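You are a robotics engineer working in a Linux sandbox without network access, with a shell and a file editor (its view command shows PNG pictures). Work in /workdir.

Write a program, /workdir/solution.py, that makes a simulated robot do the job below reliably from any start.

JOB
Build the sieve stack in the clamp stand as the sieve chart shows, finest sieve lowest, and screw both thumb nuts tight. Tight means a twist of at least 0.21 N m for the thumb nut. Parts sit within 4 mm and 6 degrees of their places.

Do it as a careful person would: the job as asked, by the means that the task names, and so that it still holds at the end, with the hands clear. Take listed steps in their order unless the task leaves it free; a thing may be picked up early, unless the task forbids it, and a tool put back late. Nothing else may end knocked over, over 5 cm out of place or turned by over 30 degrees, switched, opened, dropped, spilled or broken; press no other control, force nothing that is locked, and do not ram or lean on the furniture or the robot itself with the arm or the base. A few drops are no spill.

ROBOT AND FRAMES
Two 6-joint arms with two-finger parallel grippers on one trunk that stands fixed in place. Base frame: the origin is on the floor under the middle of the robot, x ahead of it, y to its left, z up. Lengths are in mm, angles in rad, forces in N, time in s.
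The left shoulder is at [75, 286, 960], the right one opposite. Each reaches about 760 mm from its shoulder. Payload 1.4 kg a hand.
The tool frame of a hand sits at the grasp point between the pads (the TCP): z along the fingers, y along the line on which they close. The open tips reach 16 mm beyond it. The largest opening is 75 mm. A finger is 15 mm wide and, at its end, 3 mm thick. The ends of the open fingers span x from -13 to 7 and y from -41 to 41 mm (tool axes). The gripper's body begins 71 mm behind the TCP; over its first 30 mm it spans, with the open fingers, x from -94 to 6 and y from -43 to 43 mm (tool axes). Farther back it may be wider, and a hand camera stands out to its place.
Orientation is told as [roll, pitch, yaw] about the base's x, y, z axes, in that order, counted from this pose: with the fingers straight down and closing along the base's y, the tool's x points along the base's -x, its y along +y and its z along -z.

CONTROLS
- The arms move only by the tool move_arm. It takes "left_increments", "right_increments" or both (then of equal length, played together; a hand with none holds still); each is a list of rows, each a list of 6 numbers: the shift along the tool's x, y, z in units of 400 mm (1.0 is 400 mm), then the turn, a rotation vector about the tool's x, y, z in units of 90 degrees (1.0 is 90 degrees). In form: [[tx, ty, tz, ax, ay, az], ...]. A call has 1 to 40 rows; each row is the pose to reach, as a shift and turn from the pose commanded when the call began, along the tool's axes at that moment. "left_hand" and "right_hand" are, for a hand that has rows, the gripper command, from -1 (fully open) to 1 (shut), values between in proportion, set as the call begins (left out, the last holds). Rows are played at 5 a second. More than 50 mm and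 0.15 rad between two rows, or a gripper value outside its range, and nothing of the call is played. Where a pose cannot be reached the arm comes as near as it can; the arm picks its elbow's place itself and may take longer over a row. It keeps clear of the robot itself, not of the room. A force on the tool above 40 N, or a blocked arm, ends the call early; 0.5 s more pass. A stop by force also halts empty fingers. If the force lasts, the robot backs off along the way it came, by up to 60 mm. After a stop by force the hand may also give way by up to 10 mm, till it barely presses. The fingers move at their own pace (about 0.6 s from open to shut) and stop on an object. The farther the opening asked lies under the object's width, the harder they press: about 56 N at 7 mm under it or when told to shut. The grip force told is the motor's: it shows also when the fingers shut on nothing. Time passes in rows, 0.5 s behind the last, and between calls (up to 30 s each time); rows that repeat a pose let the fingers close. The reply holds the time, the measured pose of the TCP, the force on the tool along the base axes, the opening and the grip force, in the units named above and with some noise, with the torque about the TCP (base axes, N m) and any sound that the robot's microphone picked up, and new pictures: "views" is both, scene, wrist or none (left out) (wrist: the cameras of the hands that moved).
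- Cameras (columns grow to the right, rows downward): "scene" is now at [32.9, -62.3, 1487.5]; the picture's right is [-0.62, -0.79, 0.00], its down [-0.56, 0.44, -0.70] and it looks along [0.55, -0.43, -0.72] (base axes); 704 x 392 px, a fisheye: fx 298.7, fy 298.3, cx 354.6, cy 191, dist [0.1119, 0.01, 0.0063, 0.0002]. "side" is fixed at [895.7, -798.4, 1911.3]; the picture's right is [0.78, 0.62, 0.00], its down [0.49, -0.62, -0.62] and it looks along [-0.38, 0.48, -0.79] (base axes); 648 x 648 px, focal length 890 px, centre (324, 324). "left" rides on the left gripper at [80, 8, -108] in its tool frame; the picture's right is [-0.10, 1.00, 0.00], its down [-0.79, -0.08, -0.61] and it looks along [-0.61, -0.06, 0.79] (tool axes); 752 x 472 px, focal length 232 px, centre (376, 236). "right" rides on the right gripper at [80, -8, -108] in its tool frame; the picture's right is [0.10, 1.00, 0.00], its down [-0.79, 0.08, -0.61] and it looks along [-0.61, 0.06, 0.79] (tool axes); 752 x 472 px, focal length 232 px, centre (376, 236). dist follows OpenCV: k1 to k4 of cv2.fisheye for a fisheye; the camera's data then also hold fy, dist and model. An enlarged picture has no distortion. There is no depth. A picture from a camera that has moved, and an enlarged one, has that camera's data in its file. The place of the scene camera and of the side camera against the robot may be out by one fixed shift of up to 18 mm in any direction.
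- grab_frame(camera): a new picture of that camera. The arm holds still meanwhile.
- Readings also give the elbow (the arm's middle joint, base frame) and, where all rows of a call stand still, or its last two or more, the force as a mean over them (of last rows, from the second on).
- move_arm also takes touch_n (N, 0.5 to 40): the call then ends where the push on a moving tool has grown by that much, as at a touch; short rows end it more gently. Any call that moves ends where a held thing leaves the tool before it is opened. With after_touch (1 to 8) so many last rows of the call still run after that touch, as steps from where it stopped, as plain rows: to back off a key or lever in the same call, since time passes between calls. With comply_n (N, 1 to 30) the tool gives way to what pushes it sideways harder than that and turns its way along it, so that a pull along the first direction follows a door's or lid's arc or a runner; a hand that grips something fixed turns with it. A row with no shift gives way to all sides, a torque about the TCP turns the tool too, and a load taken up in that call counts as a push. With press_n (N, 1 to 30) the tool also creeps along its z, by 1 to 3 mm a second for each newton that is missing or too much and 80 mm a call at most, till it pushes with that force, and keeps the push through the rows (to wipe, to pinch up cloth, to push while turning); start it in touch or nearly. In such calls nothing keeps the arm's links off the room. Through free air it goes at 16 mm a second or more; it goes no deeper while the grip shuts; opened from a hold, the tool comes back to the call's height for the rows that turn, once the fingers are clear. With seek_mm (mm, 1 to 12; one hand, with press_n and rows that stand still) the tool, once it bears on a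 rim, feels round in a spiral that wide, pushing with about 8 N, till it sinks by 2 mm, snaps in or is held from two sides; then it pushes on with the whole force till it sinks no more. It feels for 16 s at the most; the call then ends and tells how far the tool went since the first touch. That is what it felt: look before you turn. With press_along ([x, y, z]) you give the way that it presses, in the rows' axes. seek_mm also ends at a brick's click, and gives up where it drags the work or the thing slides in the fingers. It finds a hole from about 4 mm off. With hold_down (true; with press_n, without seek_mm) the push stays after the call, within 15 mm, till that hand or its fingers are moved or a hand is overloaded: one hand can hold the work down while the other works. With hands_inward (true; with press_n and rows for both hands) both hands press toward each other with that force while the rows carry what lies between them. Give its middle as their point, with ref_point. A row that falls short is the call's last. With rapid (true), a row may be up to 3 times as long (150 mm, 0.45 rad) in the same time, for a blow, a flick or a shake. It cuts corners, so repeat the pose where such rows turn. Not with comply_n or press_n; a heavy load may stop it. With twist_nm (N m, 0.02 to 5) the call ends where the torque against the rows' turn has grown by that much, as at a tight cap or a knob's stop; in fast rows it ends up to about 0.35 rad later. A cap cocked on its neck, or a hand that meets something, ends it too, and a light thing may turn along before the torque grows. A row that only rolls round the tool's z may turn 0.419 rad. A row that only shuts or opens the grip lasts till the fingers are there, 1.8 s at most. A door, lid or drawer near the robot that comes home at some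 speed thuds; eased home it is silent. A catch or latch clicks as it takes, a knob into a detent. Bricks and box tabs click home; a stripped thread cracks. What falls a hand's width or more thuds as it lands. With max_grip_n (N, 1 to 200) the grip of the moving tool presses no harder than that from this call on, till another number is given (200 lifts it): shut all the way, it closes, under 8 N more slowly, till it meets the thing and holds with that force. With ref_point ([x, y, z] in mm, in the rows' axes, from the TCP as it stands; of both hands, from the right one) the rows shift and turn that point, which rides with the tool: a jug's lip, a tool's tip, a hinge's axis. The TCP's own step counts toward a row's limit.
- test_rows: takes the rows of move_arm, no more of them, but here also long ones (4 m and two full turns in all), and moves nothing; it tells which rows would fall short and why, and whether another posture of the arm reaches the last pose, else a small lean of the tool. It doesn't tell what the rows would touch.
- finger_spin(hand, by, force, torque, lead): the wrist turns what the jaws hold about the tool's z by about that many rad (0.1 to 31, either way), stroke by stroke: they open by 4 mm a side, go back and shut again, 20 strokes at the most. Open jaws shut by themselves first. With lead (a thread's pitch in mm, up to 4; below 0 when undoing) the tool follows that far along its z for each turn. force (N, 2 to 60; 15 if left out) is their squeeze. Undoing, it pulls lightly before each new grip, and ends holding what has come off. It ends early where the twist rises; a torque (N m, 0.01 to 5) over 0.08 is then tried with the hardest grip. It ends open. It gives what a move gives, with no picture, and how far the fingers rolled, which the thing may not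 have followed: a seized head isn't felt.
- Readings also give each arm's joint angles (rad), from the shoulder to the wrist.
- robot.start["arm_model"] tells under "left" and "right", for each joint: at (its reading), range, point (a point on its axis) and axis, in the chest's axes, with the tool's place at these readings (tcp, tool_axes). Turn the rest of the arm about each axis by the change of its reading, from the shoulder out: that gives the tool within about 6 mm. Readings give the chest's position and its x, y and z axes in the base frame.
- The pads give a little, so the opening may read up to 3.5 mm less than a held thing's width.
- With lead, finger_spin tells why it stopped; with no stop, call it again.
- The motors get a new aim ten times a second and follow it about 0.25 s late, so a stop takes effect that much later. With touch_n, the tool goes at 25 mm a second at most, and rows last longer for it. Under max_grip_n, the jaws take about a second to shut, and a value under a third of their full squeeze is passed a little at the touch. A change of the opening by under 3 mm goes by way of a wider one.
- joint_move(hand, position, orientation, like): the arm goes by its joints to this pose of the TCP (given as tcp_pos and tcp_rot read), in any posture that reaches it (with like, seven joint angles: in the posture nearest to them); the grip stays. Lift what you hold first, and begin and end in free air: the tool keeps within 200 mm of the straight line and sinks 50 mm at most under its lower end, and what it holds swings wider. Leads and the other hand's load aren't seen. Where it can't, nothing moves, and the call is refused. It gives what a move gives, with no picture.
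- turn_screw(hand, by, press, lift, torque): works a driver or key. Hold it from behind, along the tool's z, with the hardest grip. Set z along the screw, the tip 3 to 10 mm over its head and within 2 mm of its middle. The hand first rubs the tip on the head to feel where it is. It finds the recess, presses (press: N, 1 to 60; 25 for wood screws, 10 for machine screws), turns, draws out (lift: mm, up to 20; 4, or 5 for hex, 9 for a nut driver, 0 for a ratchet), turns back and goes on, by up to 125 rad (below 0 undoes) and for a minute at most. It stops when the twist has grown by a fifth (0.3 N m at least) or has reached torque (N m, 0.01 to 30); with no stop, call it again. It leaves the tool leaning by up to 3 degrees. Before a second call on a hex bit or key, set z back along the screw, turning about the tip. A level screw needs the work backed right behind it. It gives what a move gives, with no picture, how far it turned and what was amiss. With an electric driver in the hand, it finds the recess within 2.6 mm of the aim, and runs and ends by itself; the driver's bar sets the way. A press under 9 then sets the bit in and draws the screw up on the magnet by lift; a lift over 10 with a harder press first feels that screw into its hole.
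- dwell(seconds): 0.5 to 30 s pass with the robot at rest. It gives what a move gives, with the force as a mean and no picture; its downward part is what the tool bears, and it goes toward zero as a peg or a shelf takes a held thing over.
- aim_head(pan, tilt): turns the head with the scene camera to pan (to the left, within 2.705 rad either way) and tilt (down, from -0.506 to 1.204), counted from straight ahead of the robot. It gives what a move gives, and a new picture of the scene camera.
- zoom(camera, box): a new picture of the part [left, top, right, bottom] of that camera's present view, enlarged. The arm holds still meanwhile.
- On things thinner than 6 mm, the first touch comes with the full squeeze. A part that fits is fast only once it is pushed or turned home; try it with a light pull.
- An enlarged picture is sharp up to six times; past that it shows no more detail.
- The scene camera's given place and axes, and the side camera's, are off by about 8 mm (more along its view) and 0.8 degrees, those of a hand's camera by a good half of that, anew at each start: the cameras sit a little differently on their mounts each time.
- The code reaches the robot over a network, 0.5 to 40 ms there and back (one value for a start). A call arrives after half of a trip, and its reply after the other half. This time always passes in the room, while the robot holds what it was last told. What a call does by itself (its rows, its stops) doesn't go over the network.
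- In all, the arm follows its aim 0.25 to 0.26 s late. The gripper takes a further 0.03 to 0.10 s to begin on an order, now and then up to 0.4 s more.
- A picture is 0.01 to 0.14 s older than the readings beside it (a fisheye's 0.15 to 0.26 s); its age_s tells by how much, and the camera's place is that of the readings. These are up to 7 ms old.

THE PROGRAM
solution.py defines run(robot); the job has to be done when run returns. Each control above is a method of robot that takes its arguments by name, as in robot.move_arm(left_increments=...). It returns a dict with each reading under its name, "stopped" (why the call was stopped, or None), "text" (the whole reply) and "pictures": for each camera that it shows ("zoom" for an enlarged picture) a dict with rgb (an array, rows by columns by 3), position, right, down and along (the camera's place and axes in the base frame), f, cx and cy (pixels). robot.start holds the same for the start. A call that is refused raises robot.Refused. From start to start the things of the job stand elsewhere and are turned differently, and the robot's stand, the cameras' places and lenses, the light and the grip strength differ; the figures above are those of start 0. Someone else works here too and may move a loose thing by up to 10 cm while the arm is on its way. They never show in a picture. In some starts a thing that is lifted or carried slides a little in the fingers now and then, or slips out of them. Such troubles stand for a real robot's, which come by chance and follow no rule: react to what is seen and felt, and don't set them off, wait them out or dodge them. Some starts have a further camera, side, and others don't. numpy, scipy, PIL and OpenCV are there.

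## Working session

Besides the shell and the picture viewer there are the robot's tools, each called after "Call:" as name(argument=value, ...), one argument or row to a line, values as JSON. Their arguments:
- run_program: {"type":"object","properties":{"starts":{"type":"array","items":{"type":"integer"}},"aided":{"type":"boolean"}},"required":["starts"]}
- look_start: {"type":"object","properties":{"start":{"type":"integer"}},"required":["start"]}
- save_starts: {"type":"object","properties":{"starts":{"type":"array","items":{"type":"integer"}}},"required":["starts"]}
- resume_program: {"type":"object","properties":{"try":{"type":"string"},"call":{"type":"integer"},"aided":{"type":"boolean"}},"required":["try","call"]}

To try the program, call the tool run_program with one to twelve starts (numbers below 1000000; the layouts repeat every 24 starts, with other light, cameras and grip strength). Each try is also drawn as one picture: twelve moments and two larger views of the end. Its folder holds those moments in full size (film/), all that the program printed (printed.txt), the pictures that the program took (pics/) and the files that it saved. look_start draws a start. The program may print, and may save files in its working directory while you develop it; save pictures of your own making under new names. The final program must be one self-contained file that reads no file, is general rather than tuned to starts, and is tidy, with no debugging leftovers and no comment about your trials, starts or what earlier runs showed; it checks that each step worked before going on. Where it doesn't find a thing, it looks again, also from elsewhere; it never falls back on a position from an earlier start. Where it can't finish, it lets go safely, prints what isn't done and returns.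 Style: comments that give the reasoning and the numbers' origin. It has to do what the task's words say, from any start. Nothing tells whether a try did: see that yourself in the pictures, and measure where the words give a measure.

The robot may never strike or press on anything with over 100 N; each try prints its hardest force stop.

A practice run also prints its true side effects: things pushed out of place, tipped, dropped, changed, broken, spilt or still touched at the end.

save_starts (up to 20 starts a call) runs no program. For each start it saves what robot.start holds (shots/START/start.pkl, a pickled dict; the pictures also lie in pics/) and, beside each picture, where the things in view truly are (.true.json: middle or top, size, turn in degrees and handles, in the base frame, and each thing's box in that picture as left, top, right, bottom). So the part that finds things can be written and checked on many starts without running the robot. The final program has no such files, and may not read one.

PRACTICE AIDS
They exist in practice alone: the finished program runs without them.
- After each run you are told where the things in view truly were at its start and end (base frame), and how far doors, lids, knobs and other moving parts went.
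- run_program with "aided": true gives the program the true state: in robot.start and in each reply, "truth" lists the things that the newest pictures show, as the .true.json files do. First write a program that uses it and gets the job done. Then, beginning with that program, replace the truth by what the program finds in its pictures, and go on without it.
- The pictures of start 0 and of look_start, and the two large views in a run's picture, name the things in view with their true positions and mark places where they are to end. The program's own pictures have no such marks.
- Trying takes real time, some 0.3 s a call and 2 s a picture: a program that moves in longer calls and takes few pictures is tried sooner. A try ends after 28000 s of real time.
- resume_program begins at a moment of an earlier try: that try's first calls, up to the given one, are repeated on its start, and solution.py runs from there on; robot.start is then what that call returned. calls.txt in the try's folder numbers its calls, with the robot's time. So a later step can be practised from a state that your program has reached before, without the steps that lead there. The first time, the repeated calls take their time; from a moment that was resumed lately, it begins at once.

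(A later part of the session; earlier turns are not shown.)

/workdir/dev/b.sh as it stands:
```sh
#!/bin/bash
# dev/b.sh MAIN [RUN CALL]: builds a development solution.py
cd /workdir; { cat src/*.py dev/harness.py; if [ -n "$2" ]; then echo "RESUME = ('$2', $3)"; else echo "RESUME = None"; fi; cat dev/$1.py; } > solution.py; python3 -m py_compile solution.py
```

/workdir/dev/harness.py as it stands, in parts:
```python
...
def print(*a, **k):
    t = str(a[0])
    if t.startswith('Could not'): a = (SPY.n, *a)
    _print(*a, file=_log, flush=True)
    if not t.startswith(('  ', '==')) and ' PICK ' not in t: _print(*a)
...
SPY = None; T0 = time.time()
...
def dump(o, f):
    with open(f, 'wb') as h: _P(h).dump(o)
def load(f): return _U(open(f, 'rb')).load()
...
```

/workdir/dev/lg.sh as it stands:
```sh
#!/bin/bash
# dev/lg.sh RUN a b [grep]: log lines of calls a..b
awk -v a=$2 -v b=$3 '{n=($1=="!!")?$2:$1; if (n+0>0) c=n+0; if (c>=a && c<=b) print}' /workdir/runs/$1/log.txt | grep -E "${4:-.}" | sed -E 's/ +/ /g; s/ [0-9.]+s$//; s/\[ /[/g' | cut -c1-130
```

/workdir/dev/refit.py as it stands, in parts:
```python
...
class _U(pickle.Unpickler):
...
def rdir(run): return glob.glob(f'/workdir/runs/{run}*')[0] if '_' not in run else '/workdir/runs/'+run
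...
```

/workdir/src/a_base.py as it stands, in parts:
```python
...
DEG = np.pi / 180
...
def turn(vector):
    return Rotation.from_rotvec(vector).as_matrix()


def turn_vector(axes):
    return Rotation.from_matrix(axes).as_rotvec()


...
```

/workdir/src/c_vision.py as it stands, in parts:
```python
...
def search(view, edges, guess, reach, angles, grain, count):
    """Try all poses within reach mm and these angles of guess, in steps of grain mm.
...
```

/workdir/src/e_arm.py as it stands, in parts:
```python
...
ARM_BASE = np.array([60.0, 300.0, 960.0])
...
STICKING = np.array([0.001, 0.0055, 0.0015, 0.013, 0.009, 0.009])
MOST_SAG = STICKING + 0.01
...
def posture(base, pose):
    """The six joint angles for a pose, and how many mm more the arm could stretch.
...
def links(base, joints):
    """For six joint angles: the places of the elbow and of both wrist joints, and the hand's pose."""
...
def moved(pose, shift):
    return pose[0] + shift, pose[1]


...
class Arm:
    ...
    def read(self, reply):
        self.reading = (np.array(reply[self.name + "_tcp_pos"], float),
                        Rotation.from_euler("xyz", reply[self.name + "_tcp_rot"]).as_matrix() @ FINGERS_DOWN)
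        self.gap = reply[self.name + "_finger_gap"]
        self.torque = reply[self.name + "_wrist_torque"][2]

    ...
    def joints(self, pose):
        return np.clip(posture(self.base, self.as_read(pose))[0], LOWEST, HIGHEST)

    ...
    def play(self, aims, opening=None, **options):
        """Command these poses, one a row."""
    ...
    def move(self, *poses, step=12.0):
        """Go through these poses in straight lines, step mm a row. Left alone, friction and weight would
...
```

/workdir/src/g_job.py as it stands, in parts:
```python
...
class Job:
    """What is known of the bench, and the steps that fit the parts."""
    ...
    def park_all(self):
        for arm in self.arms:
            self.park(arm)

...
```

```bash
cd /workdir && cat src/f_plan.py
```

```text
# ---------------------------------------------------------------------------
# Planning: which arm takes a part, and how the hand is turned at both ends.
# ---------------------------------------------------------------------------

# For each shape: the opening that leaves it free, the one that holds it, and the
# fingertips' height on it. A sieve is held from inside by spreading the fingers:
# around it they would not pass between the rods.
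Grip = namedtuple("Grip", "free holding height")
GRIPS = {SIEVE: Grip(15, 42, 8.5), LID: Grip(48, 0, 10.5), BAR: Grip(48, 0, 2.5),
         SLEEVE: Grip(44, 0, 3.5), NUT: Grip(50, 0, 3.5)}

# The top of the stand is in reach of a tilted hand only, but beyond 52 degrees
# the camera under the hand would meet the bench.
BENCH_TILTS = np.arange(32, 53, 2) * DEG
LEVEL_TILTS = np.arange(76, 93, 2) * DEG
TILT_RANGE = -37 * DEG, 48 * DEG  # tilted farther backward, the knuckles would
# The height and the width of the place where a fallen part is taken.
WAISTS = {SIEVE: (18, 58), LID: (6, 58), SLEEVE: (8, 20), NUT: (10, 28)}
HOVER = 45.0  # this far over a part the fingertips clear it, wherever it truly is
RETREAT = 80.0  # this far back the fingertips are clear of the stand and the bar
LIFT_OUT = 27.0  # takes the fingertips 5 mm over the rim of the sieve that they were in
AMPLE = 14.0  # more ease than this gains nothing
# A level hand's camera looks upward, and sees enough of the stand to find it only from
# below the bar's seat. It then keeps it in sight in these short stages (back, up).
LEVEL_WAY = (80, -25), (70, -10), (60, 27), (35, 50)


def grip_on(shape, tilt):
    """The hand's pose in the frame of a part that it holds, heading along the part's x.
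    The fingertips' lowest corners lie on the part's axis, so the pads bear along its height."""
    axes = hand_axes(0, tilt)
    corner = axes @ (7, 0, 16)
    position = GRIPS[shape].height * Z - corner
    if shape is SIEVE:
        position[0] = -1.0  # the fingers' edges then meet the rim evenly, ahead and behind
    elif tilt > BENCH_TILTS[-1]:
        position[0] = -22.0  # keeps the bar's near end out of the gripper's body
    return position, axes


def standing(position, yaw):
    return position, turn(Z * yaw)


def together(eases):
    """The ease of a whole: a little under that of its tightest spot, so that the others count too."""
    return AMPLE - norm(AMPLE - np.minimum(eases, AMPLE))


class Carry:
    """A way to move a part: ease is the room, in mm, that its tightest spot leaves."""

    def __init__(self, ease, arm, tilt, pick_yaw, place_yaw):
        self.ease, self.arm, self.tilt, self.pick_yaw, self.place_yaw = ease, arm, tilt, pick_yaw, place_yaw


class End:
    """One end of a carry: the part's position, the hand's possible headings (any, if None), the stations (back, up)
    about it that the hand must reach, the posts around it, and the way in, where that is not the hand's heading."""

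    def __init__(self, position, yaws, stations, posts, way_in=None):
        self.position, self.yaws, self.stations, self.posts, self.way_in = position, yaws, stations, posts, way_in

    def best_yaw(self, arm, shape, tilt, bench):
        """(ease, yaw) of the best heading. 33 mm of stretch and 9 mm of clearance
        are ample, and then the heading straight out from the shoulder wins."""
        straight = bearing(self.position - arm.base)
        options = []
        for yaw in straight + np.arange(-70, 71, 7) * DEG if self.yaws is None else self.yaws:
            hand = compose(standing(self.position, yaw), grip_on(shape, tilt))
            way_in = ahead(yaw if self.way_in is None else self.way_in)
            poses = [moved(hand, up * Z - back * way_in) for back, up in self.stations]
            if self.way_in is not None:
                # Turned sideways, the hand tilts some degrees otherwise than now, and each costs 5 mm of stretch.
                poses.append((poses[0][0], hand_axes(yaw, tilt - 3 * DEG)))
            reach = arm.reach(poses)
            room = arm.clearances(poses, max(GRIPS[shape][:2]) - 6, self.posts, bench).min() if reach > -10 else 0
            options.append((together([0.7 * (reach - 3), 1.6 * room]) - 2 * abs(wrap(yaw - straight)), yaw))
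        return max(options)


def plan_carry(arms, shape, pick, place, bench, tilts=BENCH_TILTS):
    """The easiest way from one end to the other. The part stays level, so the tilt is the same at both."""
    carries = []
    for arm, tilt in itertools.product(arms, tilts):
        eases, yaws = zip(*(end.best_yaw(arm, shape, tilt, bench) for end in (pick, place)))
        # Between equals, a moderate tilt, the nearer arm and a way that has not yet failed are preferred.
        ease = (together(eases) - 0.2 * abs(tilt - tilts[3]) / DEG
                + 0.005 * arm.side * (pick.position - place.position)[1]
                - 1.5 * sum(abs(tilt - tried) < 3 * DEG for tried in arm.tilts_tried))
        carries.append(Carry(ease, arm, tilt, *yaws))
    return max(carries, key=lambda carry: carry.ease)


def turning_place(arm, opening, spots, posts):
    """(ease, place, yaw): a free place amid the spots, if possible 60 mm from the
    nearest to the bench's edge, and a heading at which the hand can tilt both ways there."""
    options, front = [(-np.inf, None, None)], min(spot[0] for spot in spots)
    for a, b in itertools.combinations_with_replacement(spots, 2):
        place = (a + b) / 2
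        free = (norm(posts[:, :2] - place[:2]) - posts[:, 3]).min() > 35
        for yaw in bearing(place - arm.base) + np.array([-100, -85, -70, 70, 85, 100]) * DEG if free else ():
            poses = [(place + up * Z, hand_axes(yaw, tilt)) for up in (15, 70) for tilt in np.linspace(*TILT_RANGE, 3)]
            if (reach := arm.reach(poses)) > 5 and (room := arm.clearances(poses, opening, posts, 0).min()) > 5:
                options.append((together([0.7 * reach, 0.4 * room, (place[0] - front) / 6 + 4]), place, yaw))
    return max(options, key=lambda option: option[0])


def grips_across(arm, part, opening, bench):
    """The poses in which a hand can take a fallen part across its waist without touching
    the bench, each with the tilt that the hand would have if the part were upright."""
    balls = hand_balls(arm.side, opening)
    lowest = bench + 1 + balls[:, 3] + 2 * DEG * norm(balls[:, :3])  # the hand's tilt is good to 2 degrees
    waist = part.pose[0] + WAISTS[part.shape][0] * part.pose[1][:, 2]
    for yaw, tilt in itertools.product(np.arange(0, 360, 15) * DEG, np.arange(-180, 180, 3) * DEG):
        axes = part.pose[1] @ hand_axes(yaw, tilt)
        position = waist - axes @ (1, 0, 11)  # 5 mm within the pads on all sides
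        lift = (lowest - position[2] - balls[:, :3] @ axes[2]).max(initial=0)
        if lift < 5.5:
            yield (position + lift * Z, axes), wrap(tilt, np.pi) if part.shape is SLEEVE else tilt


def plan_turn(arms, part, opening, spots, posts, bench):
    """(arm, its pose at the part, a place, its axes there) for the turn that brings a fallen part nearest to upright."""
    options = []
    for arm in arms:
        ease, place, yaw = turning_place(arm, opening, spots, posts)
        for hand, tilt in grips_across(arm, part, opening, bench) if place is not None else ():
            poses = [hand, moved(hand, (HOVER + 10) * Z)]
            if (reach := arm.reach(poses)) > 3 and (room := arm.clearances(poses, opening, posts, 0).min()) > 2:
                final = np.clip(tilt, *TILT_RANGE)
                # 5 degrees of lean that are left cost as much as a mm of room, and so do 5 of the jaws' slope.
                cost = (abs(tilt - final) + abs(hand[1][2, 1])) / (5 * DEG)
                options.append((together([ease, 0.7 * reach, room]) - cost, arm, hand, place, hand_axes(yaw, final)))
    if not options:
        raise Trouble(f"the {part.name} has fallen over where no hand can turn it up")
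    return max(options, key=lambda option: option[0])[1:]
```

```bash
cd /workdir && cat dev/fs.py; python3 dev/fs.py 045_start188 3 0.6 293-301; sed -n '295,308p' runs/045_start188/calls.txt | cut -c1-250; ls runs/045_start188 | head -30; cat dev/mv.py
```

```text
# dev/fs.py RUN ncols scale calls... -> /tmp/s.png (overlay pictures)
import sys,glob
from PIL import Image,ImageDraw
d=glob.glob(f'/workdir/runs/{sys.argv[1]}*')[0] if '_' not in sys.argv[1] else '/workdir/runs/'+sys.argv[1]; nc=int(sys.argv[2]); s=float(sys.argv[3]); N=[]
A=sorted(int(f[-8:-4]) for f in glob.glob(d+'/f[0-9]*.jpg'))
for a in sys.argv[4:]:
    N+=[n for n in A if int(a.split('-')[0])<=n<=int(a.split('-')[-1])]
w,h=int(752*s),int(472*s); W=Image.new('RGB',(w*min(nc,len(N)),h*((len(N)+nc-1)//nc)))
for k,n in enumerate(N):
    im=Image.open(f'{d}/f{n:04d}.jpg').resize((w,h),Image.LANCZOS); ImageDraw.Draw(im).text((4,4),str(n),fill=(255,255,0)); W.paste(im,(w*(k%nc),h*(k//nc)))
W.save('/tmp/s.png')
295 463.7 s move_arm
296 463.7 s zoom
297 465.8 s move_arm
298 465.8 s zoom
299 466.8 s move_arm
300 467.8 s move_arm
301 467.8 s zoom
302 470.2 s move_arm
303 471.5 s move_arm
304 473.8 s move_arm
305 475.3 s dwell
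306 480.9 s move_arm
307 481.8 s move_arm
308 482.8 s aim_head
calls.txt
f0013.jpg
f0015.jpg
f0016.jpg
f0018.jpg
f0021.jpg
f0022.jpg
f0026.jpg
f0028.jpg
f0030.jpg
f0032.jpg
f0036.jpg
f0038.jpg
f0040.jpg
f0042.jpg
f0045.jpg
f0049.jpg
f0052.jpg
f0054.jpg
f0056.jpg
f0058.jpg
f0062.jpg
f0064.jpg
f0067.jpg
f0069.jpg
f0072.jpg
f0075.jpg
f0079.jpg
f0083.jpg
f0085.jpg
# dev/mv.py RUN a b : moves in joint space
exec(open('/workdir/dev/refit.py').read().split("if __name__")[0])
np.set_printoptions(precision=1,legacy='1.25')
M=_U(open(rdir(sys.argv[1])+'/moves.pkl','rb')).load(); P={}
for n,a,aim,rd,gap,F,T,k in M:
    b=ARM_BASE*(1,1 if a=='left' else -1,1); qa,sa=posture(b,aim); qr,sr=posture(b,rd)
    if int(sys.argv[2])<=n<=int(sys.argv[3]): print(n,a[0],k,'dA',aim[0]-P[a][0][0],'dR',rd[0]-P[a][1][0],'dqA',np.int32(1e3*(qa-P[a][2])),'dqR',np.int32(1e3*(qr-P[a][3])),'lead',np.int32(1e3*(qa-qr)),round(sa))
    P[a]=aim,rd,qa,qr
```

View /tmp/s.png

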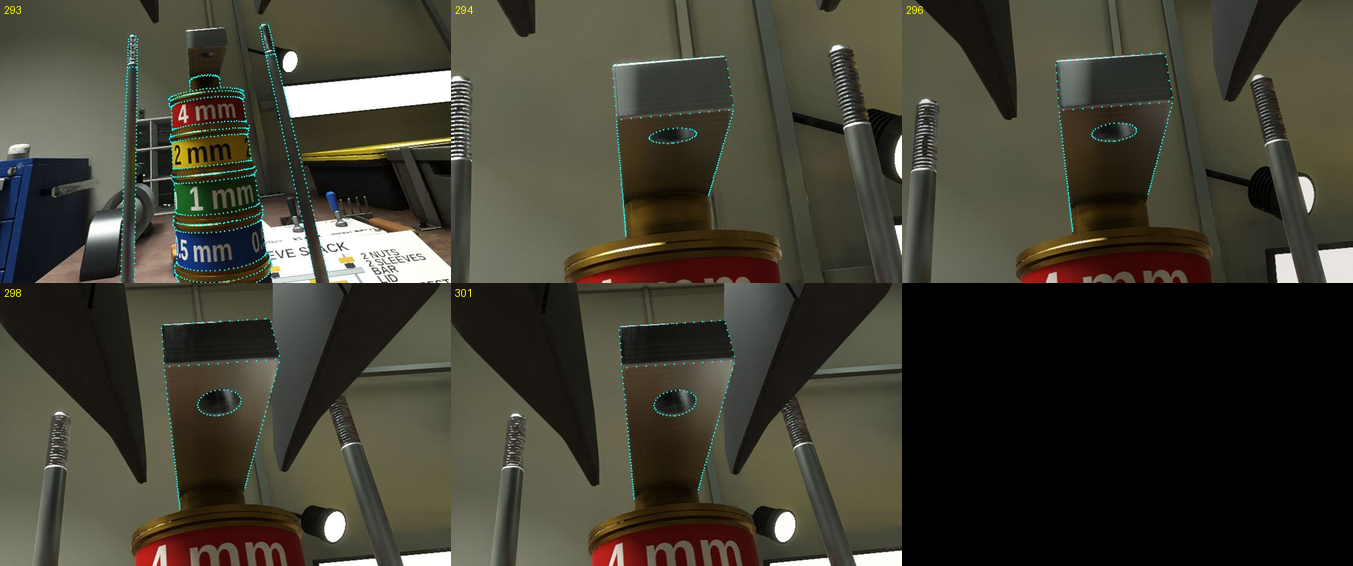

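```bash
cd /workdir && cat dev/tq.py; python3 dev/tq.py 045_start188 297 306; python3 dev/tq.py 041_start188 297 312;  dev/lg.sh 041_start188 285 320 'PICK|held|miss'; echo; dev/lg.sh 045_start219 300 380 'PICK|held|miss|lowered|Could|!!'
```

```text
exec(open('/workdir/dev/refit.py').read().split("if __name__")[0])
np.set_printoptions(precision=0,suppress=True,legacy='1.25')
M=_U(open(rdir(sys.argv[1])+'/moves.pkl','rb')).load()
for n,name,aim,rd,gap,F,T,(k,g) in M:
    if int(sys.argv[2])<=n<=int(sys.argv[3]): print(n,f'yaw {heading(rd[1])/DEG:.0f} lag {(heading(rd[1])-heading(aim[1]))/DEG:.1f} gap {gap}','p',(rd[0]).round().astype(int),'F',np.round(F).astype(int),'T',np.round(100*np.array(T)).astype(int))
297 yaw -1 lag 0.3 gap 48.3 p [495 -42 996] F [-2  2  0] T [-7 -2  1]
299 yaw -0 lag -0.4 gap 48.3 p [494 -41 997] F [ 3 -1  0] T [ 4 -1  2]
300 yaw -1 lag 0.3 gap 48.3 p [495 -41 995] F [ 0 -1  1] T [-5 -3  5]
302 yaw -1 lag 0.2 gap 23.6 p [494 -42 994] F [0 1 1] T [ 1 -1 -1]
303 yaw -1 lag 0.3 gap 23.1 p [494 -41 994] F [ 1 -1  0] T [-1  0  2]
306 yaw 54 lag 0.5 gap 0.2 p [168 449 999] F [ 0 -2  0] T [ 0 -2  1]
297 yaw 91 lag 0.3 gap 48.4 p [ 361 -133  797] F [ 2  0 -1] T [-1  3  2]
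299 yaw 91 lag 0.3 gap 23.7 p [ 361 -132  798] F [1 0 0] T [3 1 0]
300 yaw 91 lag 0.1 gap 22.9 p [ 361 -132  798] F [2 1 0] T [-2  3  7]
301 yaw 91 lag 0.4 gap 22.9 p [ 358 -132  850] F [-1 -1 -2] T [ 3 -2 -1]
303 yaw 0 lag 0.8 gap 22.9 p [ 437  -31 1029] F [3 2 1] T [-2  6  5]
305 yaw -0 lag 0.6 gap 22.9 p [ 438  -32 1018] F [2 2 0] T [-3  3 -1]
306 yaw -0 lag -0.2 gap 22.9 p [ 508  -33 1014] F [-3 -3 -3] T [-1 -2 -3]
308 yaw -0 lag -0.2 gap 22.9 p [ 512  -34 1009] F [-3 -2 -3] T [-3  2 -4]
310 yaw -0 lag -0.1 gap 22.9 p [ 512  -34 1009] F [2 3 2] T [-11   0  -6]
312 yaw -0 lag -0.1 gap 48.1 p [ 514  -33 1012] F [-2 -1 -2] T [-3  1 -2]
285 t=439 PICK bar [366.6 -146. 789.6] right tilt 38 yaw 91/-0 ease 12
 held gap 22.9 hold [8.9 0.1 16.9] offset [-6. 22.4 -12.6] skew [-1.3 1.1 0.2]
 307 miss [-4.1 1.6 6.4] lean 0.3 gap 22.9 true [-4.7 1. 6. ] tilt 0 yaw 180.0 stand [515.0, -40.0] -90.0 0
 309 miss [-0.4 0.8 1.7] lean 0.3 gap 22.9 true [-1.7 1. 2. ] tilt 0 yaw 180.0 stand [515.0, -40.0] -90.0 0
 311 miss [0.7 1.3 0.3] lean 0.7 gap 22.9 true [0.3 1. 0. ] tilt 1 yaw 180.0 stand [515.0, -40.0] -90.0 0
313 t=478 PICK bar [523.5 -50.9 993.6] left tilt 82 yaw -0/-90 ease 12

 306 miss [2. -0.3 51.8] lean 0.9 gap 23.1 true [2. -0.7 50. ] tilt 1 yaw 90.0 stand [465.0, 60.0] -90.0 0
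 308 miss [1.7 -0.3 46.3] lean 0.5 gap 23.1 true [1. -0.7 45. ] tilt 0 yaw 90.0 stand [465.0, 60.0] -90.0 0
 312 miss [2.5 -0.8 44.2] lean 0.1 gap 23.1 true [2. -0.7 44. ] tilt 1 yaw 90.0 stand [465.0, 60.0] -90.0 0
 314 miss [2.7 -1.1 45.4] lean 0.2 gap 23.1 true [2. -0.7 44. ] tilt 0 yaw 90.0 stand [465.0, 60.0] -90.0 0
 316 miss [1.2 -0.5 45.6] lean 0.3 gap 23.1 true [1. 0.3 45. ] tilt 1 yaw 90.0 stand [465.0, 60.0] -90.0 0
 319 lowered [-0.4 0.6 38.3] cmd [0.4 0.9 0.1]
 320 miss [1.6 1.5 43. ] lean 0.9 gap 23.1 true [1. 1.3 42. ] tilt 1 yaw 91.0 stand [465.0, 60.0] -90.0 0
 322 miss [1.3 1.4 49.2] lean 0.5 gap 23.1 true [0. 1.1 48. ] tilt 0 yaw 91.0 stand [465.0, 60.0] -90.0 0
 325 miss [1.8 1.5 44. ] lean 0.3 gap 23.1 true [2. 0.1 43. ] tilt 0 yaw 90.0 stand [465.0, 60.0] -90.0 0
 327 miss [1.2 1.5 44.2] lean 0.2 gap 23.1 true [1. 0.1 44. ] tilt 0 yaw 90.0 stand [465.0, 60.0] -90.0 0
 329 miss [1. 1.3 44.6] lean 0.0 gap 23.1 true [1. 0.1 44. ] tilt 0 yaw 90.0 stand [465.0, 60.0] -90.0 0
 333 miss [0.9 -0.1 47.7] lean 0.7 gap 23.1 true [1. 0.1 46. ] tilt 0 yaw 90.0 stand [465.0, 60.0] -90.0 0
 337 lowered [-1.9 1.3 37.7] cmd [1.1 0.3 -2.5]
 338 miss [1.6 -0. 43. ] lean 1.4 gap 23.1 true [0. 0.1 42. ] tilt 1 yaw 91.0 stand [465.0, 60.0] -90.0 0
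 341 miss [2.3 2.6 50. ] lean 0.9 gap 23.1 true [2. 1.5 49. ] tilt 1 yaw 91.0 stand [465.0, 60.0] -90.0 0
 344 miss [-0.3 2. 43.4] lean 0.3 gap 23.1 true [-0. 1.5 43. ] tilt 0 yaw 90.0 stand [465.0, 60.0] -90.0 0
 346 miss [0.7 0.8 43.4] lean 0.3 gap 23.1 true [1. 0.5 43. ] tilt 0 yaw 90.0 stand [465.0, 60.0] -90.0 0
 353 lowered [-0.9 1. 13.8] cmd [0.7 -0.3 -0.6]
 354 miss [0.9 1.1 19. ] lean 1.0 gap 23.1 true [-0. 0.5 18. ] tilt 1 yaw 91.0 stand [465.0, 60.0] -90.0 0
 356 miss [1.7 -1.3 47.1] lean 0.6 gap 23.1 true [1.1 -2.1 46. ] tilt 1 yaw 91.0 stand [465.0, 60.0] -90.0 0
 358 miss [3.5 -2.2 44. ] lean 0.3 gap 23.1 true [3.1 -2.1 43. ] tilt 0 yaw 90.0 stand [465.0, 60.0] -90.0 0
 360 miss [1.9 0.4 43.3] lean 0.5 gap 23.1 true [2.1 -0.1 42. ] tilt 0 yaw 90.0 stand [465.0, 60.0] -90.0 0
 363 miss [1.3 0.8 45.3] lean 0.5 gap 23.1 true [1.1 -0.1 45. ] tilt 1 yaw 90.0 stand [465.0, 60.0] -90.0 0
 367 miss [1. 1.5 45.8] lean 0.8 gap 23.1 true [1.1 0.9 45. ] tilt 1 yaw 90.0 stand [465.0, 60.0] -90.0 0
 369 miss [0.7 2.1 46.5] lean 0.5 gap 23.1 true [1.1 0.9 46. ] tilt 0 yaw 90.0 stand [465.0, 60.0] -90.0 0
 371 miss [1.8 -0. 46.6] lean 0.2 gap 23.1 true [2.1 -1.1 46. ] tilt 1 yaw 90.0 stand [465.0, 60.0] -90.0 0
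 375 lowered [-1.9 1.1 37.7] cmd [2.2 -0.4 -2.6]
 376 miss [-1.9 -0.6 42.6] lean 1.7 gap 23.1 true [0.1 -1.1 42. ] tilt 2 yaw 92.0 stand [465.0, 60.0] -90.0 0
378 Could not fit the bar: the bar stops 43 mm from its seat.
 380 miss [1.2 -1.7 39.1] lean 2.0 gap 23.1 true [0.4 -1.4 37. ] tilt 2 yaw 30.0 stand [465.0, 60.0] -90.0 0
```

```bash
cd /workdir && grep -n -A42 "^PITCH\|^ROD_X" src/b_shapes.py | head -70; dev/lg.sh 045_start185 400 440 'PICK|held|miss|lowered|Could|!!'
```

```text
158:ROD_X, ROD_TOP, PLATE_TOP = 58.0, 246.0, 14.0
159-SPIGOT = 6.0  # how deep a sieve or the lid sits in the sieve below
160:PITCH = 30.0 - SPIGOT
161-LID_SEAT = PLATE_TOP + 7 * PITCH
162-BAR_SEAT = LID_SEAT + 22
163-SLEEVE_SEAT = BAR_SEAT + 12
164-NUT_SEAT = SLEEVE_SEAT + 16
165-THREAD_START = ROD_TOP - 7  # a nut slides on this far before its thread takes
166-
167-ROD = Turned([(0, PLATE_TOP), (3.95, PLATE_TOP), (3.95, 218), (3.7, 218), (3.7, 245), (2.7, ROD_TOP), (0, ROD_TOP)],
168-             (2,))
169-RING = Turned([(26.8, PLATE_TOP), (30.5, PLATE_TOP), (30.5, 19), (26.8, 19)], range(4))
170-STAND = Shape([ROD, ROD, Block((149.5, 75, 12)), RING], 2.5,
171-              [(x, y, 29, 19) for x in (-52, 0, 52) for y in (-15, 15)]
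172-              + [(x, 0, 4, ROD_TOP) for x in (-ROD_X, ROD_X)], [-ROD_X * X, ROD_X * X, 2 * Z, 0 * Z])
173-SIEVE = Shape([Turned([(0, 0), (23.7, 0), (25.8, 2.2), (25.8, 6), (28, 6), (29, 6.7), (29, 7.9), (27.5, 9.1),
174-                       (27.5, 10.4), (27.5, 26.3), (29, 28.2), (29, 29), (28.4, 30), (27.2, 30), (26.5, 29.3),
175-                       (26.5, 7), (0, 7)], (1, 8, 9, 14))], 1.5, [(0, 0, 29, 30)])
176-LID = Shape([Turned([(0, 0), (24, 0), (25.8, 2.2), (25.8, 6), (29, 6), (29, 8), (12, 8), (12, 21.2), (11.2, 22),
177-                     (0, 22)], (1, 5, 6, 7))], 1.2, [(0, 0, 29, 8), (0, 0, 12, 22)])
178-BAR = Shape([Block((144, 24, 12), [(-ROD_X, 5.15), (ROD_X, 5.15)])], 2.0, [(x, 0, 14, 12) for x in range(-60, 61, 15)])
179-SLEEVE = Shape([Turned([(5, 0), (9.5, 0), (10, 0.5), (10, 15.5), (9.5, 16), (5, 16)], (3, 5))],
180-               0.6, [(0, 0, 10, 16)])
181-NUT = Shape([Turned([(4.2, 0), (7.5, 0), (8, 0.5), (8, 5), (13, 5), (14, 6), (14, 14), (13, 15), (4.2, 15)],
182-                    (0, 1, 4, 6, 8))], 0.7, [(0, 0, 14, 15)])
183-
184-# A finger in the tool frame: corners (x, z) of its wedge, and its thickness at each.
185-FINGER = [(7, 16, 2.5), (-4.5, 16, 2.5), (-55, -45, 20), (-92, -55, 24), (-92, -65, 26), (7, -65, 26)]
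186-# The outline that the fully open fingers show to their own camera.
187-FINGERTIPS = Shape([Wire(np.array([(7, 44.9, -12), (7, 43, -1.6), (7, 40, 15), (7, 37.5, 16), (-4.5, 37.5, 16),
188-                                   (-18, 37.5, 0.9)]) * (1, side, 1)) for side in (-1, 1)], 0.7)
189-
190-
191-def gripper(gap):
192-    """The fingers at this opening, and the body behind them."""
193-    return Shape([Hull([(x, side * (gap / 2 + k * thick), z) for x, z, thick in FINGER for k in (0, 1)])
194-                  for side in (-1, 1)] + [Hull(list(itertools.product((-94, 6), (-43, 43), (-101, -71))))], 1.0)
195-
196-
 401 miss [1.6 1.6 45.6] lean 0.1 gap 23.4 true [2. 1.1 45. ] tilt 0 yaw -90.0 stand [565.0, 10.0] -90.0 0
 403 miss [2. 1.1 46.8] lean 0.1 gap 23.4 true [2. 1.1 46. ] tilt 0 yaw -90.0 stand [565.0, 10.0] -90.0 0
 405 miss [1.9 1. 46.8] lean 0.1 gap 23.4 true [2. 1.1 46. ] tilt 0 yaw -90.0 stand [565.0, 10.0] -90.0 0
 409 lowered [-2.1 1.2 36.8] cmd [0.2 0.3 -3.9]
 410 miss [2. 1.4 42.5] lean 1.7 gap 23.4 true [0. 1.1 42. ] tilt 2 yaw -88.0 stand [565.0, 10.0] -90.0 0
 412 miss [3.2 4.4 51.5] lean 1.5 gap 23.4 true [1. 3.5 51. ] tilt 1 yaw -88.0 stand [565.0, 10.0] -90.0 0
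 417 miss [0.9 0.9 41.2] lean 1.0 gap 23.4 true [1. -0.5 41. ] tilt 1 yaw -90.0 stand [565.0, 10.0] -90.0 0
 419 miss [2.2 -0.3 45.9] lean 1.1 gap 23.4 true [2. -0.5 45. ] tilt 1 yaw -90.0 stand [565.0, 10.0] -90.0 0
 421 miss [2.2 -1.4 47. ] lean 0.5 gap 23.4 true [2. -1.5 46. ] tilt 0 yaw -90.0 stand [565.0, 10.0] -90.0 0
 423 miss [1.6 0.3 45.5] lean 0.3 gap 23.4 true [1. 0.5 45. ] tilt 0 yaw -90.0 stand [565.0, 10.0] -90.0 0
 427 miss [1.9 0.3 44.9] lean 0.7 gap 23.4 true [2. 0.5 44. ] tilt 0 yaw -90.0 stand [565.0, 10.0] -90.0 0
 430 miss [1.8 1.6 47.2] lean 0.6 gap 23.4 true [2. 1.5 47. ] tilt 1 yaw -90.0 stand [565.0, 10.0] -90.0 0
 432 miss [1.8 2.4 48. ] lean 0.4 gap 23.4 true [1. 2.5 44. ] tilt 0 yaw -90.0 stand [565.0, 10.0] -90.0 0
 437 miss [0.7 2.4 40.8] lean 1.2 gap 23.4 true [1. 0.5 40. ] tilt 1 yaw -90.0 stand [565.0, 10.0] -90.0 0
439 Could not fit the bar: the bar does not come to rest over its seat.
```

```bash
cd /workdir && cat > dev/bs.py <<'E'
# bar threading statistics
import sys,glob,re
for r in sys.argv[1:]:
  for d in sorted(glob.glob(f'/workdir/runs/{r}*')):
    on=False; out=[]; last=None; n=0; low=None
    for l in open(d+'/log.txt'):
        if ' PICK ' in l:
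            m=re.search(r'PICK bar.*(left|right) tilt (\d+) yaw (\S+)',l); on=bool(m and int(m[2])>60)
            if on: out.append(f' |{m[1][0]}{m[2]}:{m[3]} '); n=0
        if not on: continue
        if 'Could' in l: out.append(f'({n})X'); on=False
        elif ' lowered' in l: low=True
        elif ' miss ' in l:
            z=float(re.search(r'miss \[(.*?)\]',l)[1].split()[2]); n+=1
            if low: out.append(f'({n}){z:.0f} '); low=None; n=0
    print(d.split('/')[-1],''.join(out))
E
python3 dev/bs.py 039 040 041 045
```

```text
039_start127  |r82:-10/90 (8)2 
039_start132  |l92:-30/-90 (0)X |l82:-31/-90 (9)X |l88:-31/-90 (3)4 
039_start134  |l82:-19/-89 (6)8 
039_start135  |r84:30/90 (0)X |r88:-9/91 (3)2 
039_start138  |l84:-1/-91 (6)6 
039_start142  |l92:-1/-91 (3)6 
040_start144  |l90:0/-90 (3)6 
040_start145  |l82:-10/-90 (5)5 
040_start146  |l84:11/-89 (3)4 
040_start147  |r82:30/90 (5)2 
040_start148  |l82:-30/-90 (5)6 
040_start152  |l82:-9/-89 (4)18 
040_start153  |l84:10/-90 (4)4 
040_start154  |r84:29/89 (10)5 
040_start156  |r90:-19/91 (3)43 (6)44 (4)19 (0)X
040_start160  |l82:-10/-90 (4)7 
040_start163  |l82:-11/-91 (5)5 
040_start166  |l92:-2/-92 (5)8 (0)X
041_start173  |r82:30/90 (5)4 
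041_start174  |l88:1/-89 (5)4 
041_start175  |r86:-10/90 (6)5 
041_start179  |l82:0/-90 (3)18 (6)19 (4)6 
041_start180  |r88:-20/90 (6)4 
041_start181  |l82:-10/-90 (4)6 
041_start182  |l82:-10/-90 (3)5 
041_start183  |r86:31/91 (4)5 
041_start185  |r82:31/91 (7)43 (9)X |r78:32/91 (8)42 (9)X |r86:32/91 (7)5 
041_start188  |l82:-0/-90 (4)6 
041_start189  |l82:-10/-90 (4)19 (5)6 
041_start191 
045_start173  |r82:31/91 (5)6 
045_start179  |l82:0/-90 (5)19 (3)6 
045_start181  |l82:-9/-89 (4)6 
045_start183  |r86:31/91 (5)4 
045_start185  |r82:30/90 (6)48 (10)42 (9)X |r78:31/90 (9)X |r86:31/90 (7)18 (10)44 (10)18 (6)44 (0)X |r82:31/91 (7)18 (8)43 (6)43 (5)44 (0)X |r78:31/91 (9)X |r86:31/91 (0)X
045_start188  |l82:-0/-90 (0)X
045_start191  |r82:30/90 (9)X |r78:30/90 (6)43 (8)43 (7)6 
045_start217  |l82:-10/-90 (5)8 
045_start219  |r82:30/90 (6)43 (6)43 (4)19 (8)43 (0)X |r78:30/90 (5)42 (4)43 (4)17 (6)44 (0)X |r86:31/90 (7)42 (6)18 (5)19 (6)43 (0)X |r82:31/90 (6)4 
045_start224  |l82:-11/-91 (4)6 
045_start228  |r88:-20/90 (6)2 
045_start234  |l86:-1/-91 (4)8 
```

```bash
cd /workdir && cat > dev/bm.py <<'E'
# dev/bm.py RUN a b : moves with orientation
exec(open('/workdir/dev/refit.py').read().split("if __name__")[0])
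np.set_printoptions(precision=1,legacy='1.25',suppress=True)
M=_U(open(rdir(sys.argv[1])+'/moves.pkl','rb')).load(); R0=None
for n,a,aim,rd,gap,F,T,k in M:
    b=ARM_BASE*(1,1 if a=='left' else -1,1); qa,sa=posture(b,aim); qr,sr=posture(b,rd)
    if int(sys.argv[2])<=n<=int(sys.argv[3]):
        if R0 is None: R0=rd; q0=qr; print('q',qr/DEG,sr)
        print(n,'p',rd[0]-R0[0],'r',turn_vector(rd[1]@R0[1].T)/DEG,'qR',np.int32(1e3*(qr-q0)),'lead',np.int32(1e3*(qa-qr)),'F',np.int32(np.round(F)))
E
python3 dev/bm.py 045_start219 307 354 | sed -E 's/ +/ /g; s/\[ /[/g'
```

```text
q [23.6 26.1 94.4 -12. 66.2 -16.3] 122.55026599133316
307 p [0. 0. 0.] r [0. 0. 0.] qR [0 0 0 0 0 0] lead [0 0 8 -34 10 11] F [0 0 1]
309 p [-1.1 1. -0.9] r [-0.6 -0.1 -0.2] qR [4 -3 -4 27 -10 -18] lead [0 -8 0 -4 -4 -2] F [1 1 -2]
310 p [0.8 0.5 -1.1] r [-0.5 0.1 -0.5] qR [2 0 -5 18 -12 -9] lead [0 0 0 -23 10 9] F [-3 -2 -1]
311 p [-0.1 0.4 -0.3] r [-0.4 0. -0.3] qR [2 -2 -1 15 -10 -7] lead [1 -7 -2 7 13 -10] F [-1 0 -3]
313 p [-0.6 1.7 0.7] r [-0.5 -0. -0.2] qR [5 -2 -7 22 -11 -9] lead [0 -9 2 -24 5 9] F [2 0 -2]
315 p [-2.1 2.6 0.8] r [-0.6 -0.1 -0.1] qR [9 -6 -6 30 -13 -16] lead [1 -6 -3 6 -3 -8] F [0 1 -1]
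317 p [-1.6 3.4 -3.6] r [-0.5 -0.2 0. ] qR [9 2 0 11 -12 -15] lead [2 3 0 -8 -7 -16] F [-1 -2 1]
318 p [-1.3 4. -4.5] r [-0. -0.9 0.7] qR [8 9 3 -10 1 -17] lead [4 3 10 -5 -23 -17] F [-3 -4 5]
319 p [-2.3 4. -3. ] r [0.2 -0.9 1. ] qR [8 7 3 -12 6 -15] lead [2 0 0 -2 -4 -6] F [-2 -3 -1]
321 p [-2.5 4.4 4.7] r [-0.1 -0.4 0.9] qR [9 0 -23 32 3 -16] lead [0 -5 -7 5 0 -7] F [0 -1 -2]
323 p [-0.2 3.7 -0.1] r [-0. -0.3 -0.3] qR [8 0 2 -12 -14 5] lead [0 -9 6 -28 -3 10] F [3 0 -1]
324 p [-1.2 3.7 -0.5] r [0.2 -0.1 -0.1] qR [8 0 7 -21 -9 11] lead [0 -11 4 -21 11 6] F [0 0 -2]
326 p [-0.9 2.6 0. ] r [0.2 -0.1 -0.1] qR [6 0 7 -21 -6 11] lead [0 -10 6 -29 14 12] F [2 1 -2]
328 p [-0.8 2.1 0.5] r [0.3 -0.2 -0.1] qR [4 -1 8 -22 -5 12] lead [0 -11 5 -24 12 10] F [2 1 -1]
330 p [-1.8 1.4 -0.6] r [0.2 0. -0.2] qR [4 -5 16 -23 -7 13] lead [0 -8 -4 2 2 0] F [1 0 -1]
331 p [-1.7 1.8 -0.5] r [0. 0.1 -0. ] qR [5 -2 6 -8 -4 5] lead [-1 0 0 -4 7 -6] F [-3 0 -2]
332 p [-0.5 1.6 1.7] r [0.3 -0.1 -0.2] qR [3 -3 6 -19 -6 13] lead [0 -7 2 -21 -4 4] F [3 2 -1]
334 p [-0.8 2.3 -3.3] r [-0.4 -0.3 -0.1] qR [6 1 2 5 -10 -13] lead [1 1 5 0 -9 -8] F [-4 -2 0]
335 p [-0.8 2.9 -4.3] r [0.3 -0.4 0.4] qR [5 9 10 -29 2 1] lead [1 1 11 -12 -24 -4] F [-3 -2 4]
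336 p [-0.8 3.8 -5.4] r [0.8 -1.4 0.7] qR [6 11 24 -68 5 4] lead [1 6 12 10 -30 -27] F [-2 -4 7]
337 p [-2.1 3.5 -3.9] r [1. -1.5 1. ] qR [5 7 27 -72 11 5] lead [1 1 4 -3 -9 -7] F [0 0 3]
339 p [-1.6 3.3 3.1] r [0.4 -0.4 1.1] qR [5 5 -15 3 14 -3] lead [1 -11 6 -13 -6 -3] F [0 1 -3]
340 p [-1. 3.1 5. ] r [0.5 -0.9 0.7] qR [5 0 -11 -2 7 -4] lead [0 -7 6 -35 -3 7] F [2 1 -2]
342 p [-1.3 0.2 -2.1] r [0.8 -0.3 -0.1] qR [0 -2 32 -66 1 29] lead [0 -10 4 -27 -8 12] F [3 1 -1]
343 p [-1.9 1.1 -1. ] r [1. -0.1 0.1] qR [1 -1 29 -68 4 35] lead [0 -11 4 -28 7 8] F [1 1 -2]
345 p [-1. -0.6 -1.2] r [1. -0.5 -0.1] qR [-1 -4 33 -69 3 26] lead [0 -9 0 -4 8 -4] F [1 0 -3]
347 p [-0.4 -0.7 -7.9] r [0.7 -0.1 -0.1] qR [-2 6 40 -77 3 26] lead [-1 0 8 -37 9 14] F [0 0 -1]
348 p [-0.3 -0.4 -14.1] r [0.7 0.2 -0.1] qR [-2 16 51 -97 3 29] lead [-1 -1 12 -40 10 11] F [-1 0 1]
349 p [-0.4 -1.3 -20.4] r [1. -0.3 -0.2] qR [-3 22 75 -138 3 31] lead [0 0 2 -21 11 4] F [0 0 0]
350 p [-0.8 -0.5 -25.1] r [1.2 -0.7 -0. ] qR [-2 30 89 -167 5 32] lead [0 0 -1 -9 9 -6] F [-2 -1 -1]
351 p [-0.9 -0.4 -28.5] r [1.1 -0.7 0.2] qR [-2 36 91 -172 8 28] lead [-1 1 3 -20 -1 -4] F [-2 -1 2]
352 p [-0.7 0.4 -29. ] r [1.8 -1.1 0.7] qR [-3 45 95 -206 20 40] lead [-1 2 11 -5 -22 0] F [-4 -3 3]
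353 p [-1.3 0.2 -27.3] r [1.9 -1.1 0.7] qR [-3 40 97 -210 21 44] lead [0 0 2 -4 -2 -3] F [-2 -1 -1]
```

```bash
cd /workdir && cat > dev/m8.py <<'E'
def main(job):
    job = Job(SPY); job.park_all(); arm = job.arms[1]
    centre = links(arm.base, np.array([-10, 26.1, 94.4, -12, 66.2, -16.3]) * DEG)[1]
    arm.move(moved(arm.pose, 60 * Z), moved(centre, 40 * Z), centre, step=25)
    for _ in range(3): arm.move(centre)
    rng = np.random.default_rng(1); R = []
    def note(tag, q, cmd): R.append((tag, q, cmd, arm.joints(arm.pose), np.delete(SPY.last['right_joint angles'], 2)))
    def go(tag, goal, rows, dither=0):
        a, b = arm.joints(arm.pose), arm.joints(goal); lead = STICKING * np.tanh((b - a) / 0.0015)
        if dither: cmds = [b + arm.sag + STICKING * s * (-1) ** k * np.array([0, 1, 1, 1, 1, 1]) for k, s in enumerate(np.linspace(2.2, 0.6, rows))] + [b + arm.sag]
        else: cmds = [a + (b - a) * k / rows + arm.sag + lead for k in range(1, rows + 1)]
        aims = [links(arm.base, c)[1] for c in cmds]; arm.play(aims + aims[-1:]); note(tag, b, cmds[-1])
        arm.sag = np.clip(arm.sag + 0.4 * np.clip(b - arm.joints(arm.pose), -0.006, 0.006), -MOST_SAG, MOST_SAG)
        return b, cmds[-1]
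    for n in range(22):
        for tag, rows, dither in (('1', 1, 0), ('4', 4, 0), ('d', 8, 1)):
            b, c = go(tag, (centre[0] + rng.normal(0, 1, 3), turn(rng.normal(0, 0.35, 3) * DEG) @ centre[1]), rows, dither)
            if n % 3 == 0: arm.read(SPY.dwell(seconds=1.5)); note('w' + tag, b, c)
    q = arm.joints(centre)
    for j in range(6):
        for s in (0, 1, 2, 3, 2, 1, 0, -1, -2, -3, -2, -1):
            c = q + arm.sag + np.eye(6)[j] * max(STICKING[j], 0.002) * s; a = links(arm.base, c)[1]; arm.play([a]); note(f'j{j}', q, c)
    dump(R, 'exp.pkl')
E
dev/b.sh m8
```

```text
(no output)
```

Call:
run_program(
  starts=[185,219],
  aided=true,
)

```text
start 185: the program ran to its end; ended at 8 s after 4 calls; force stops 0; side effects: none; picture: runs/046_start185/film.png
truly, at the start (base frame, mm): sieve pan middle [576.0, 152.0, 790.0], turned -94.0 degrees; test sieve middle [445.0, 141.0, 790.0], turned -100.0 degrees; test sieve middle [574.0, -192.0, 790.0], turned -87.0 degrees; test sieve middle [556.0, 240.0, 790.0], turned -86.0 degrees; test sieve middle [415.0, 19.0, 790.0], turned 156.0 degrees; test sieve middle [433.0, -94.0, 790.0], turned 111.0 degrees; test sieve middle [461.0, 238.0, 790.0], turned -53.0 degrees; sieve lid middle [438.0, -217.0, 786.0], turned -78.0 degrees; clamp bar middle [506.0, -154.0, 781.0], turned -93.0 degrees; spacer sleeve middle [513.0, 162.0, 783.0], turned -54.0 degrees; spacer sleeve middle [527.0, -263.0, 783.0], turned 160.0 degrees; thumb nut middle [537.0, -315.0, 782.0], turned 100.0 degrees; thumb nut middle [477.0, -313.0, 782.0], turned -114.0 degrees; clamp stand middle [565.0, 10.0, 898.0], turned -90.0 degrees
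truly, at the end (base frame, mm): sieve pan middle [576.0, 152.0, 790.0], turned -94.0 degrees; test sieve middle [445.0, 141.0, 790.0], turned -100.0 degrees; test sieve middle [574.0, -192.0, 790.0], turned -87.0 degrees; test sieve middle [556.0, 240.0, 790.0], turned -86.0 degrees; test sieve middle [415.0, 19.0, 790.0], turned 156.0 degrees; test sieve middle [433.0, -94.0, 790.0], turned 111.0 degrees; test sieve middle [461.0, 238.0, 790.0], turned -53.0 degrees; sieve lid middle [438.0, -217.0, 786.0], turned -78.0 degrees; clamp bar middle [506.0, -154.0, 781.0], turned -93.0 degrees; spacer sleeve middle [513.0, 162.0, 783.0], turned -54.0 degrees; spacer sleeve middle [527.0, -263.0, 783.0], turned 160.0 degrees; thumb nut middle [537.0, -315.0, 782.0], turned 100.0 degrees; thumb nut middle [477.0, -313.0, 782.0], turned -114.0 degrees
Traceback (most recent call last):
  File "solution.py", line 2085, in run
    main(load(f'/workdir/runs/{RESUME[0]}/state{RESUME[1]:04d}.pkl') if RESUME else None)
    ~~~~^^^^^^^^^^^^^^^^^^^^^^^^^^^^^^^^^^^^^^^^^^^^^^^^^^^^^^^^^^^^^^^^^^^^^^^^^^^^^^^^^
  File "solution.py", line 2108, in main
    arm.move(moved(arm.pose, 60 * Z), moved(centre, 40 * Z), centre, step=25)
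    ~~~~~~~~^^^^^^^^^^^^^^^^^^^^^^^^^^^^^^^^^^^^^^^^^^^^^^^^^^^^^^^^^^^^^^^^^
  File "solution.py", line 909, in move
    raise Trouble(f"the {self.name} arm falls short")
<run_path>.Trouble: the right arm falls short

calls 4 t 8.3 wall 5 {'move_arm': (3, 4), 'dwell': (1, 1)}

start 219: the program ran to its end; ended at 10 s after 4 calls; force stops 0; side effects: none; picture: runs/046_start219/film.png
truly, at the start (base frame, mm): sieve pan middle [489.0, 188.0, 790.0], turned -10.0 degrees; test sieve middle [383.0, 203.0, 790.0], turned 162.0 degrees; test sieve middle [487.0, -175.0, 790.0], turned -88.0 degrees; test sieve middle [473.0, 277.0, 790.0], turned -176.0 degrees; test sieve middle [335.0, 112.0, 790.0], turned -86.0 degrees; test sieve middle [467.0, -78.0, 790.0], turned -88.0 degrees; test sieve middle [378.0, 295.0, 790.0], turned 129.0 degrees; sieve lid middle [362.0, -254.0, 786.0], turned -122.0 degrees; clamp bar middle [310.0, -65.0, 781.0], turned 93.0 degrees; spacer sleeve middle [378.0, -3.0, 783.0], turned 175.0 degrees; spacer sleeve middle [376.0, 45.0, 783.0], turned 30.0 degrees; thumb nut middle [487.0, -274.0, 782.0], turned 20.0 degrees; thumb nut middle [357.0, -178.0, 782.0], turned 4.0 degrees; clamp stand middle [465.0, 60.0, 898.0], turned -90.0 degrees; sieve chart middle [577.0, -25.0, 803.0], turned -89.0 degrees
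truly, at the end (base frame, mm): sieve pan middle [489.0, 188.0, 790.0], turned -10.0 degrees; test sieve middle [383.0, 203.0, 790.0], turned 162.0 degrees; test sieve middle [487.0, -175.0, 790.0], turned -88.0 degrees; test sieve middle [473.0, 277.0, 790.0], turned -176.0 degrees; test sieve middle [335.0, 112.0, 790.0], turned -86.0 degrees; test sieve middle [467.0, -78.0, 790.0], turned -88.0 degrees; test sieve middle [378.0, 295.0, 790.0], turned 129.0 degrees; sieve lid middle [362.0, -254.0, 786.0], turned -122.0 degrees; clamp bar middle [310.0, -65.0, 781.0], turned 93.0 degrees; spacer sleeve middle [378.0, -3.0, 783.0], turned 175.0 degrees; spacer sleeve middle [376.0, 45.0, 783.0], turned 30.0 degrees; thumb nut middle [487.0, -274.0, 782.0], turned 20.0 degrees; thumb nut middle [357.0, -178.0, 782.0], turned 4.0 degrees
Traceback (most recent call last):
  File "solution.py", line 2085, in run
    main(load(f'/workdir/runs/{RESUME[0]}/state{RESUME[1]:04d}.pkl') if RESUME else None)
    ~~~~^^^^^^^^^^^^^^^^^^^^^^^^^^^^^^^^^^^^^^^^^^^^^^^^^^^^^^^^^^^^^^^^^^^^^^^^^^^^^^^^^
  File "solution.py", line 2108, in main
    arm.move(moved(arm.pose, 60 * Z), moved(centre, 40 * Z), centre, step=25)
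    ~~~~~~~~^^^^^^^^^^^^^^^^^^^^^^^^^^^^^^^^^^^^^^^^^^^^^^^^^^^^^^^^^^^^^^^^^
  File "solution.py", line 909, in move
    raise Trouble(f"the {self.name} arm falls short")
<run_path>.Trouble: the right arm falls short

calls 4 t 9.8 wall 5 {'move_arm': (3, 4), 'dwell': (1, 1)}
```

```bash
cd /workdir && python3 - <<'E'
s=open('dev/m8.py').read()
s=s.replace("    arm.move(moved(arm.pose, 60 * Z), moved(centre, 40 * Z), centre, step=25)\n","    arm.move(*[links(arm.base, q)[1] for q in np.linspace(arm.joints(arm.pose), arm.joints(centre), 25)], step=25)\n")
open('dev/m8.py','w').write(s)
E
dev/b.sh m8
```

```text
(no output)
```

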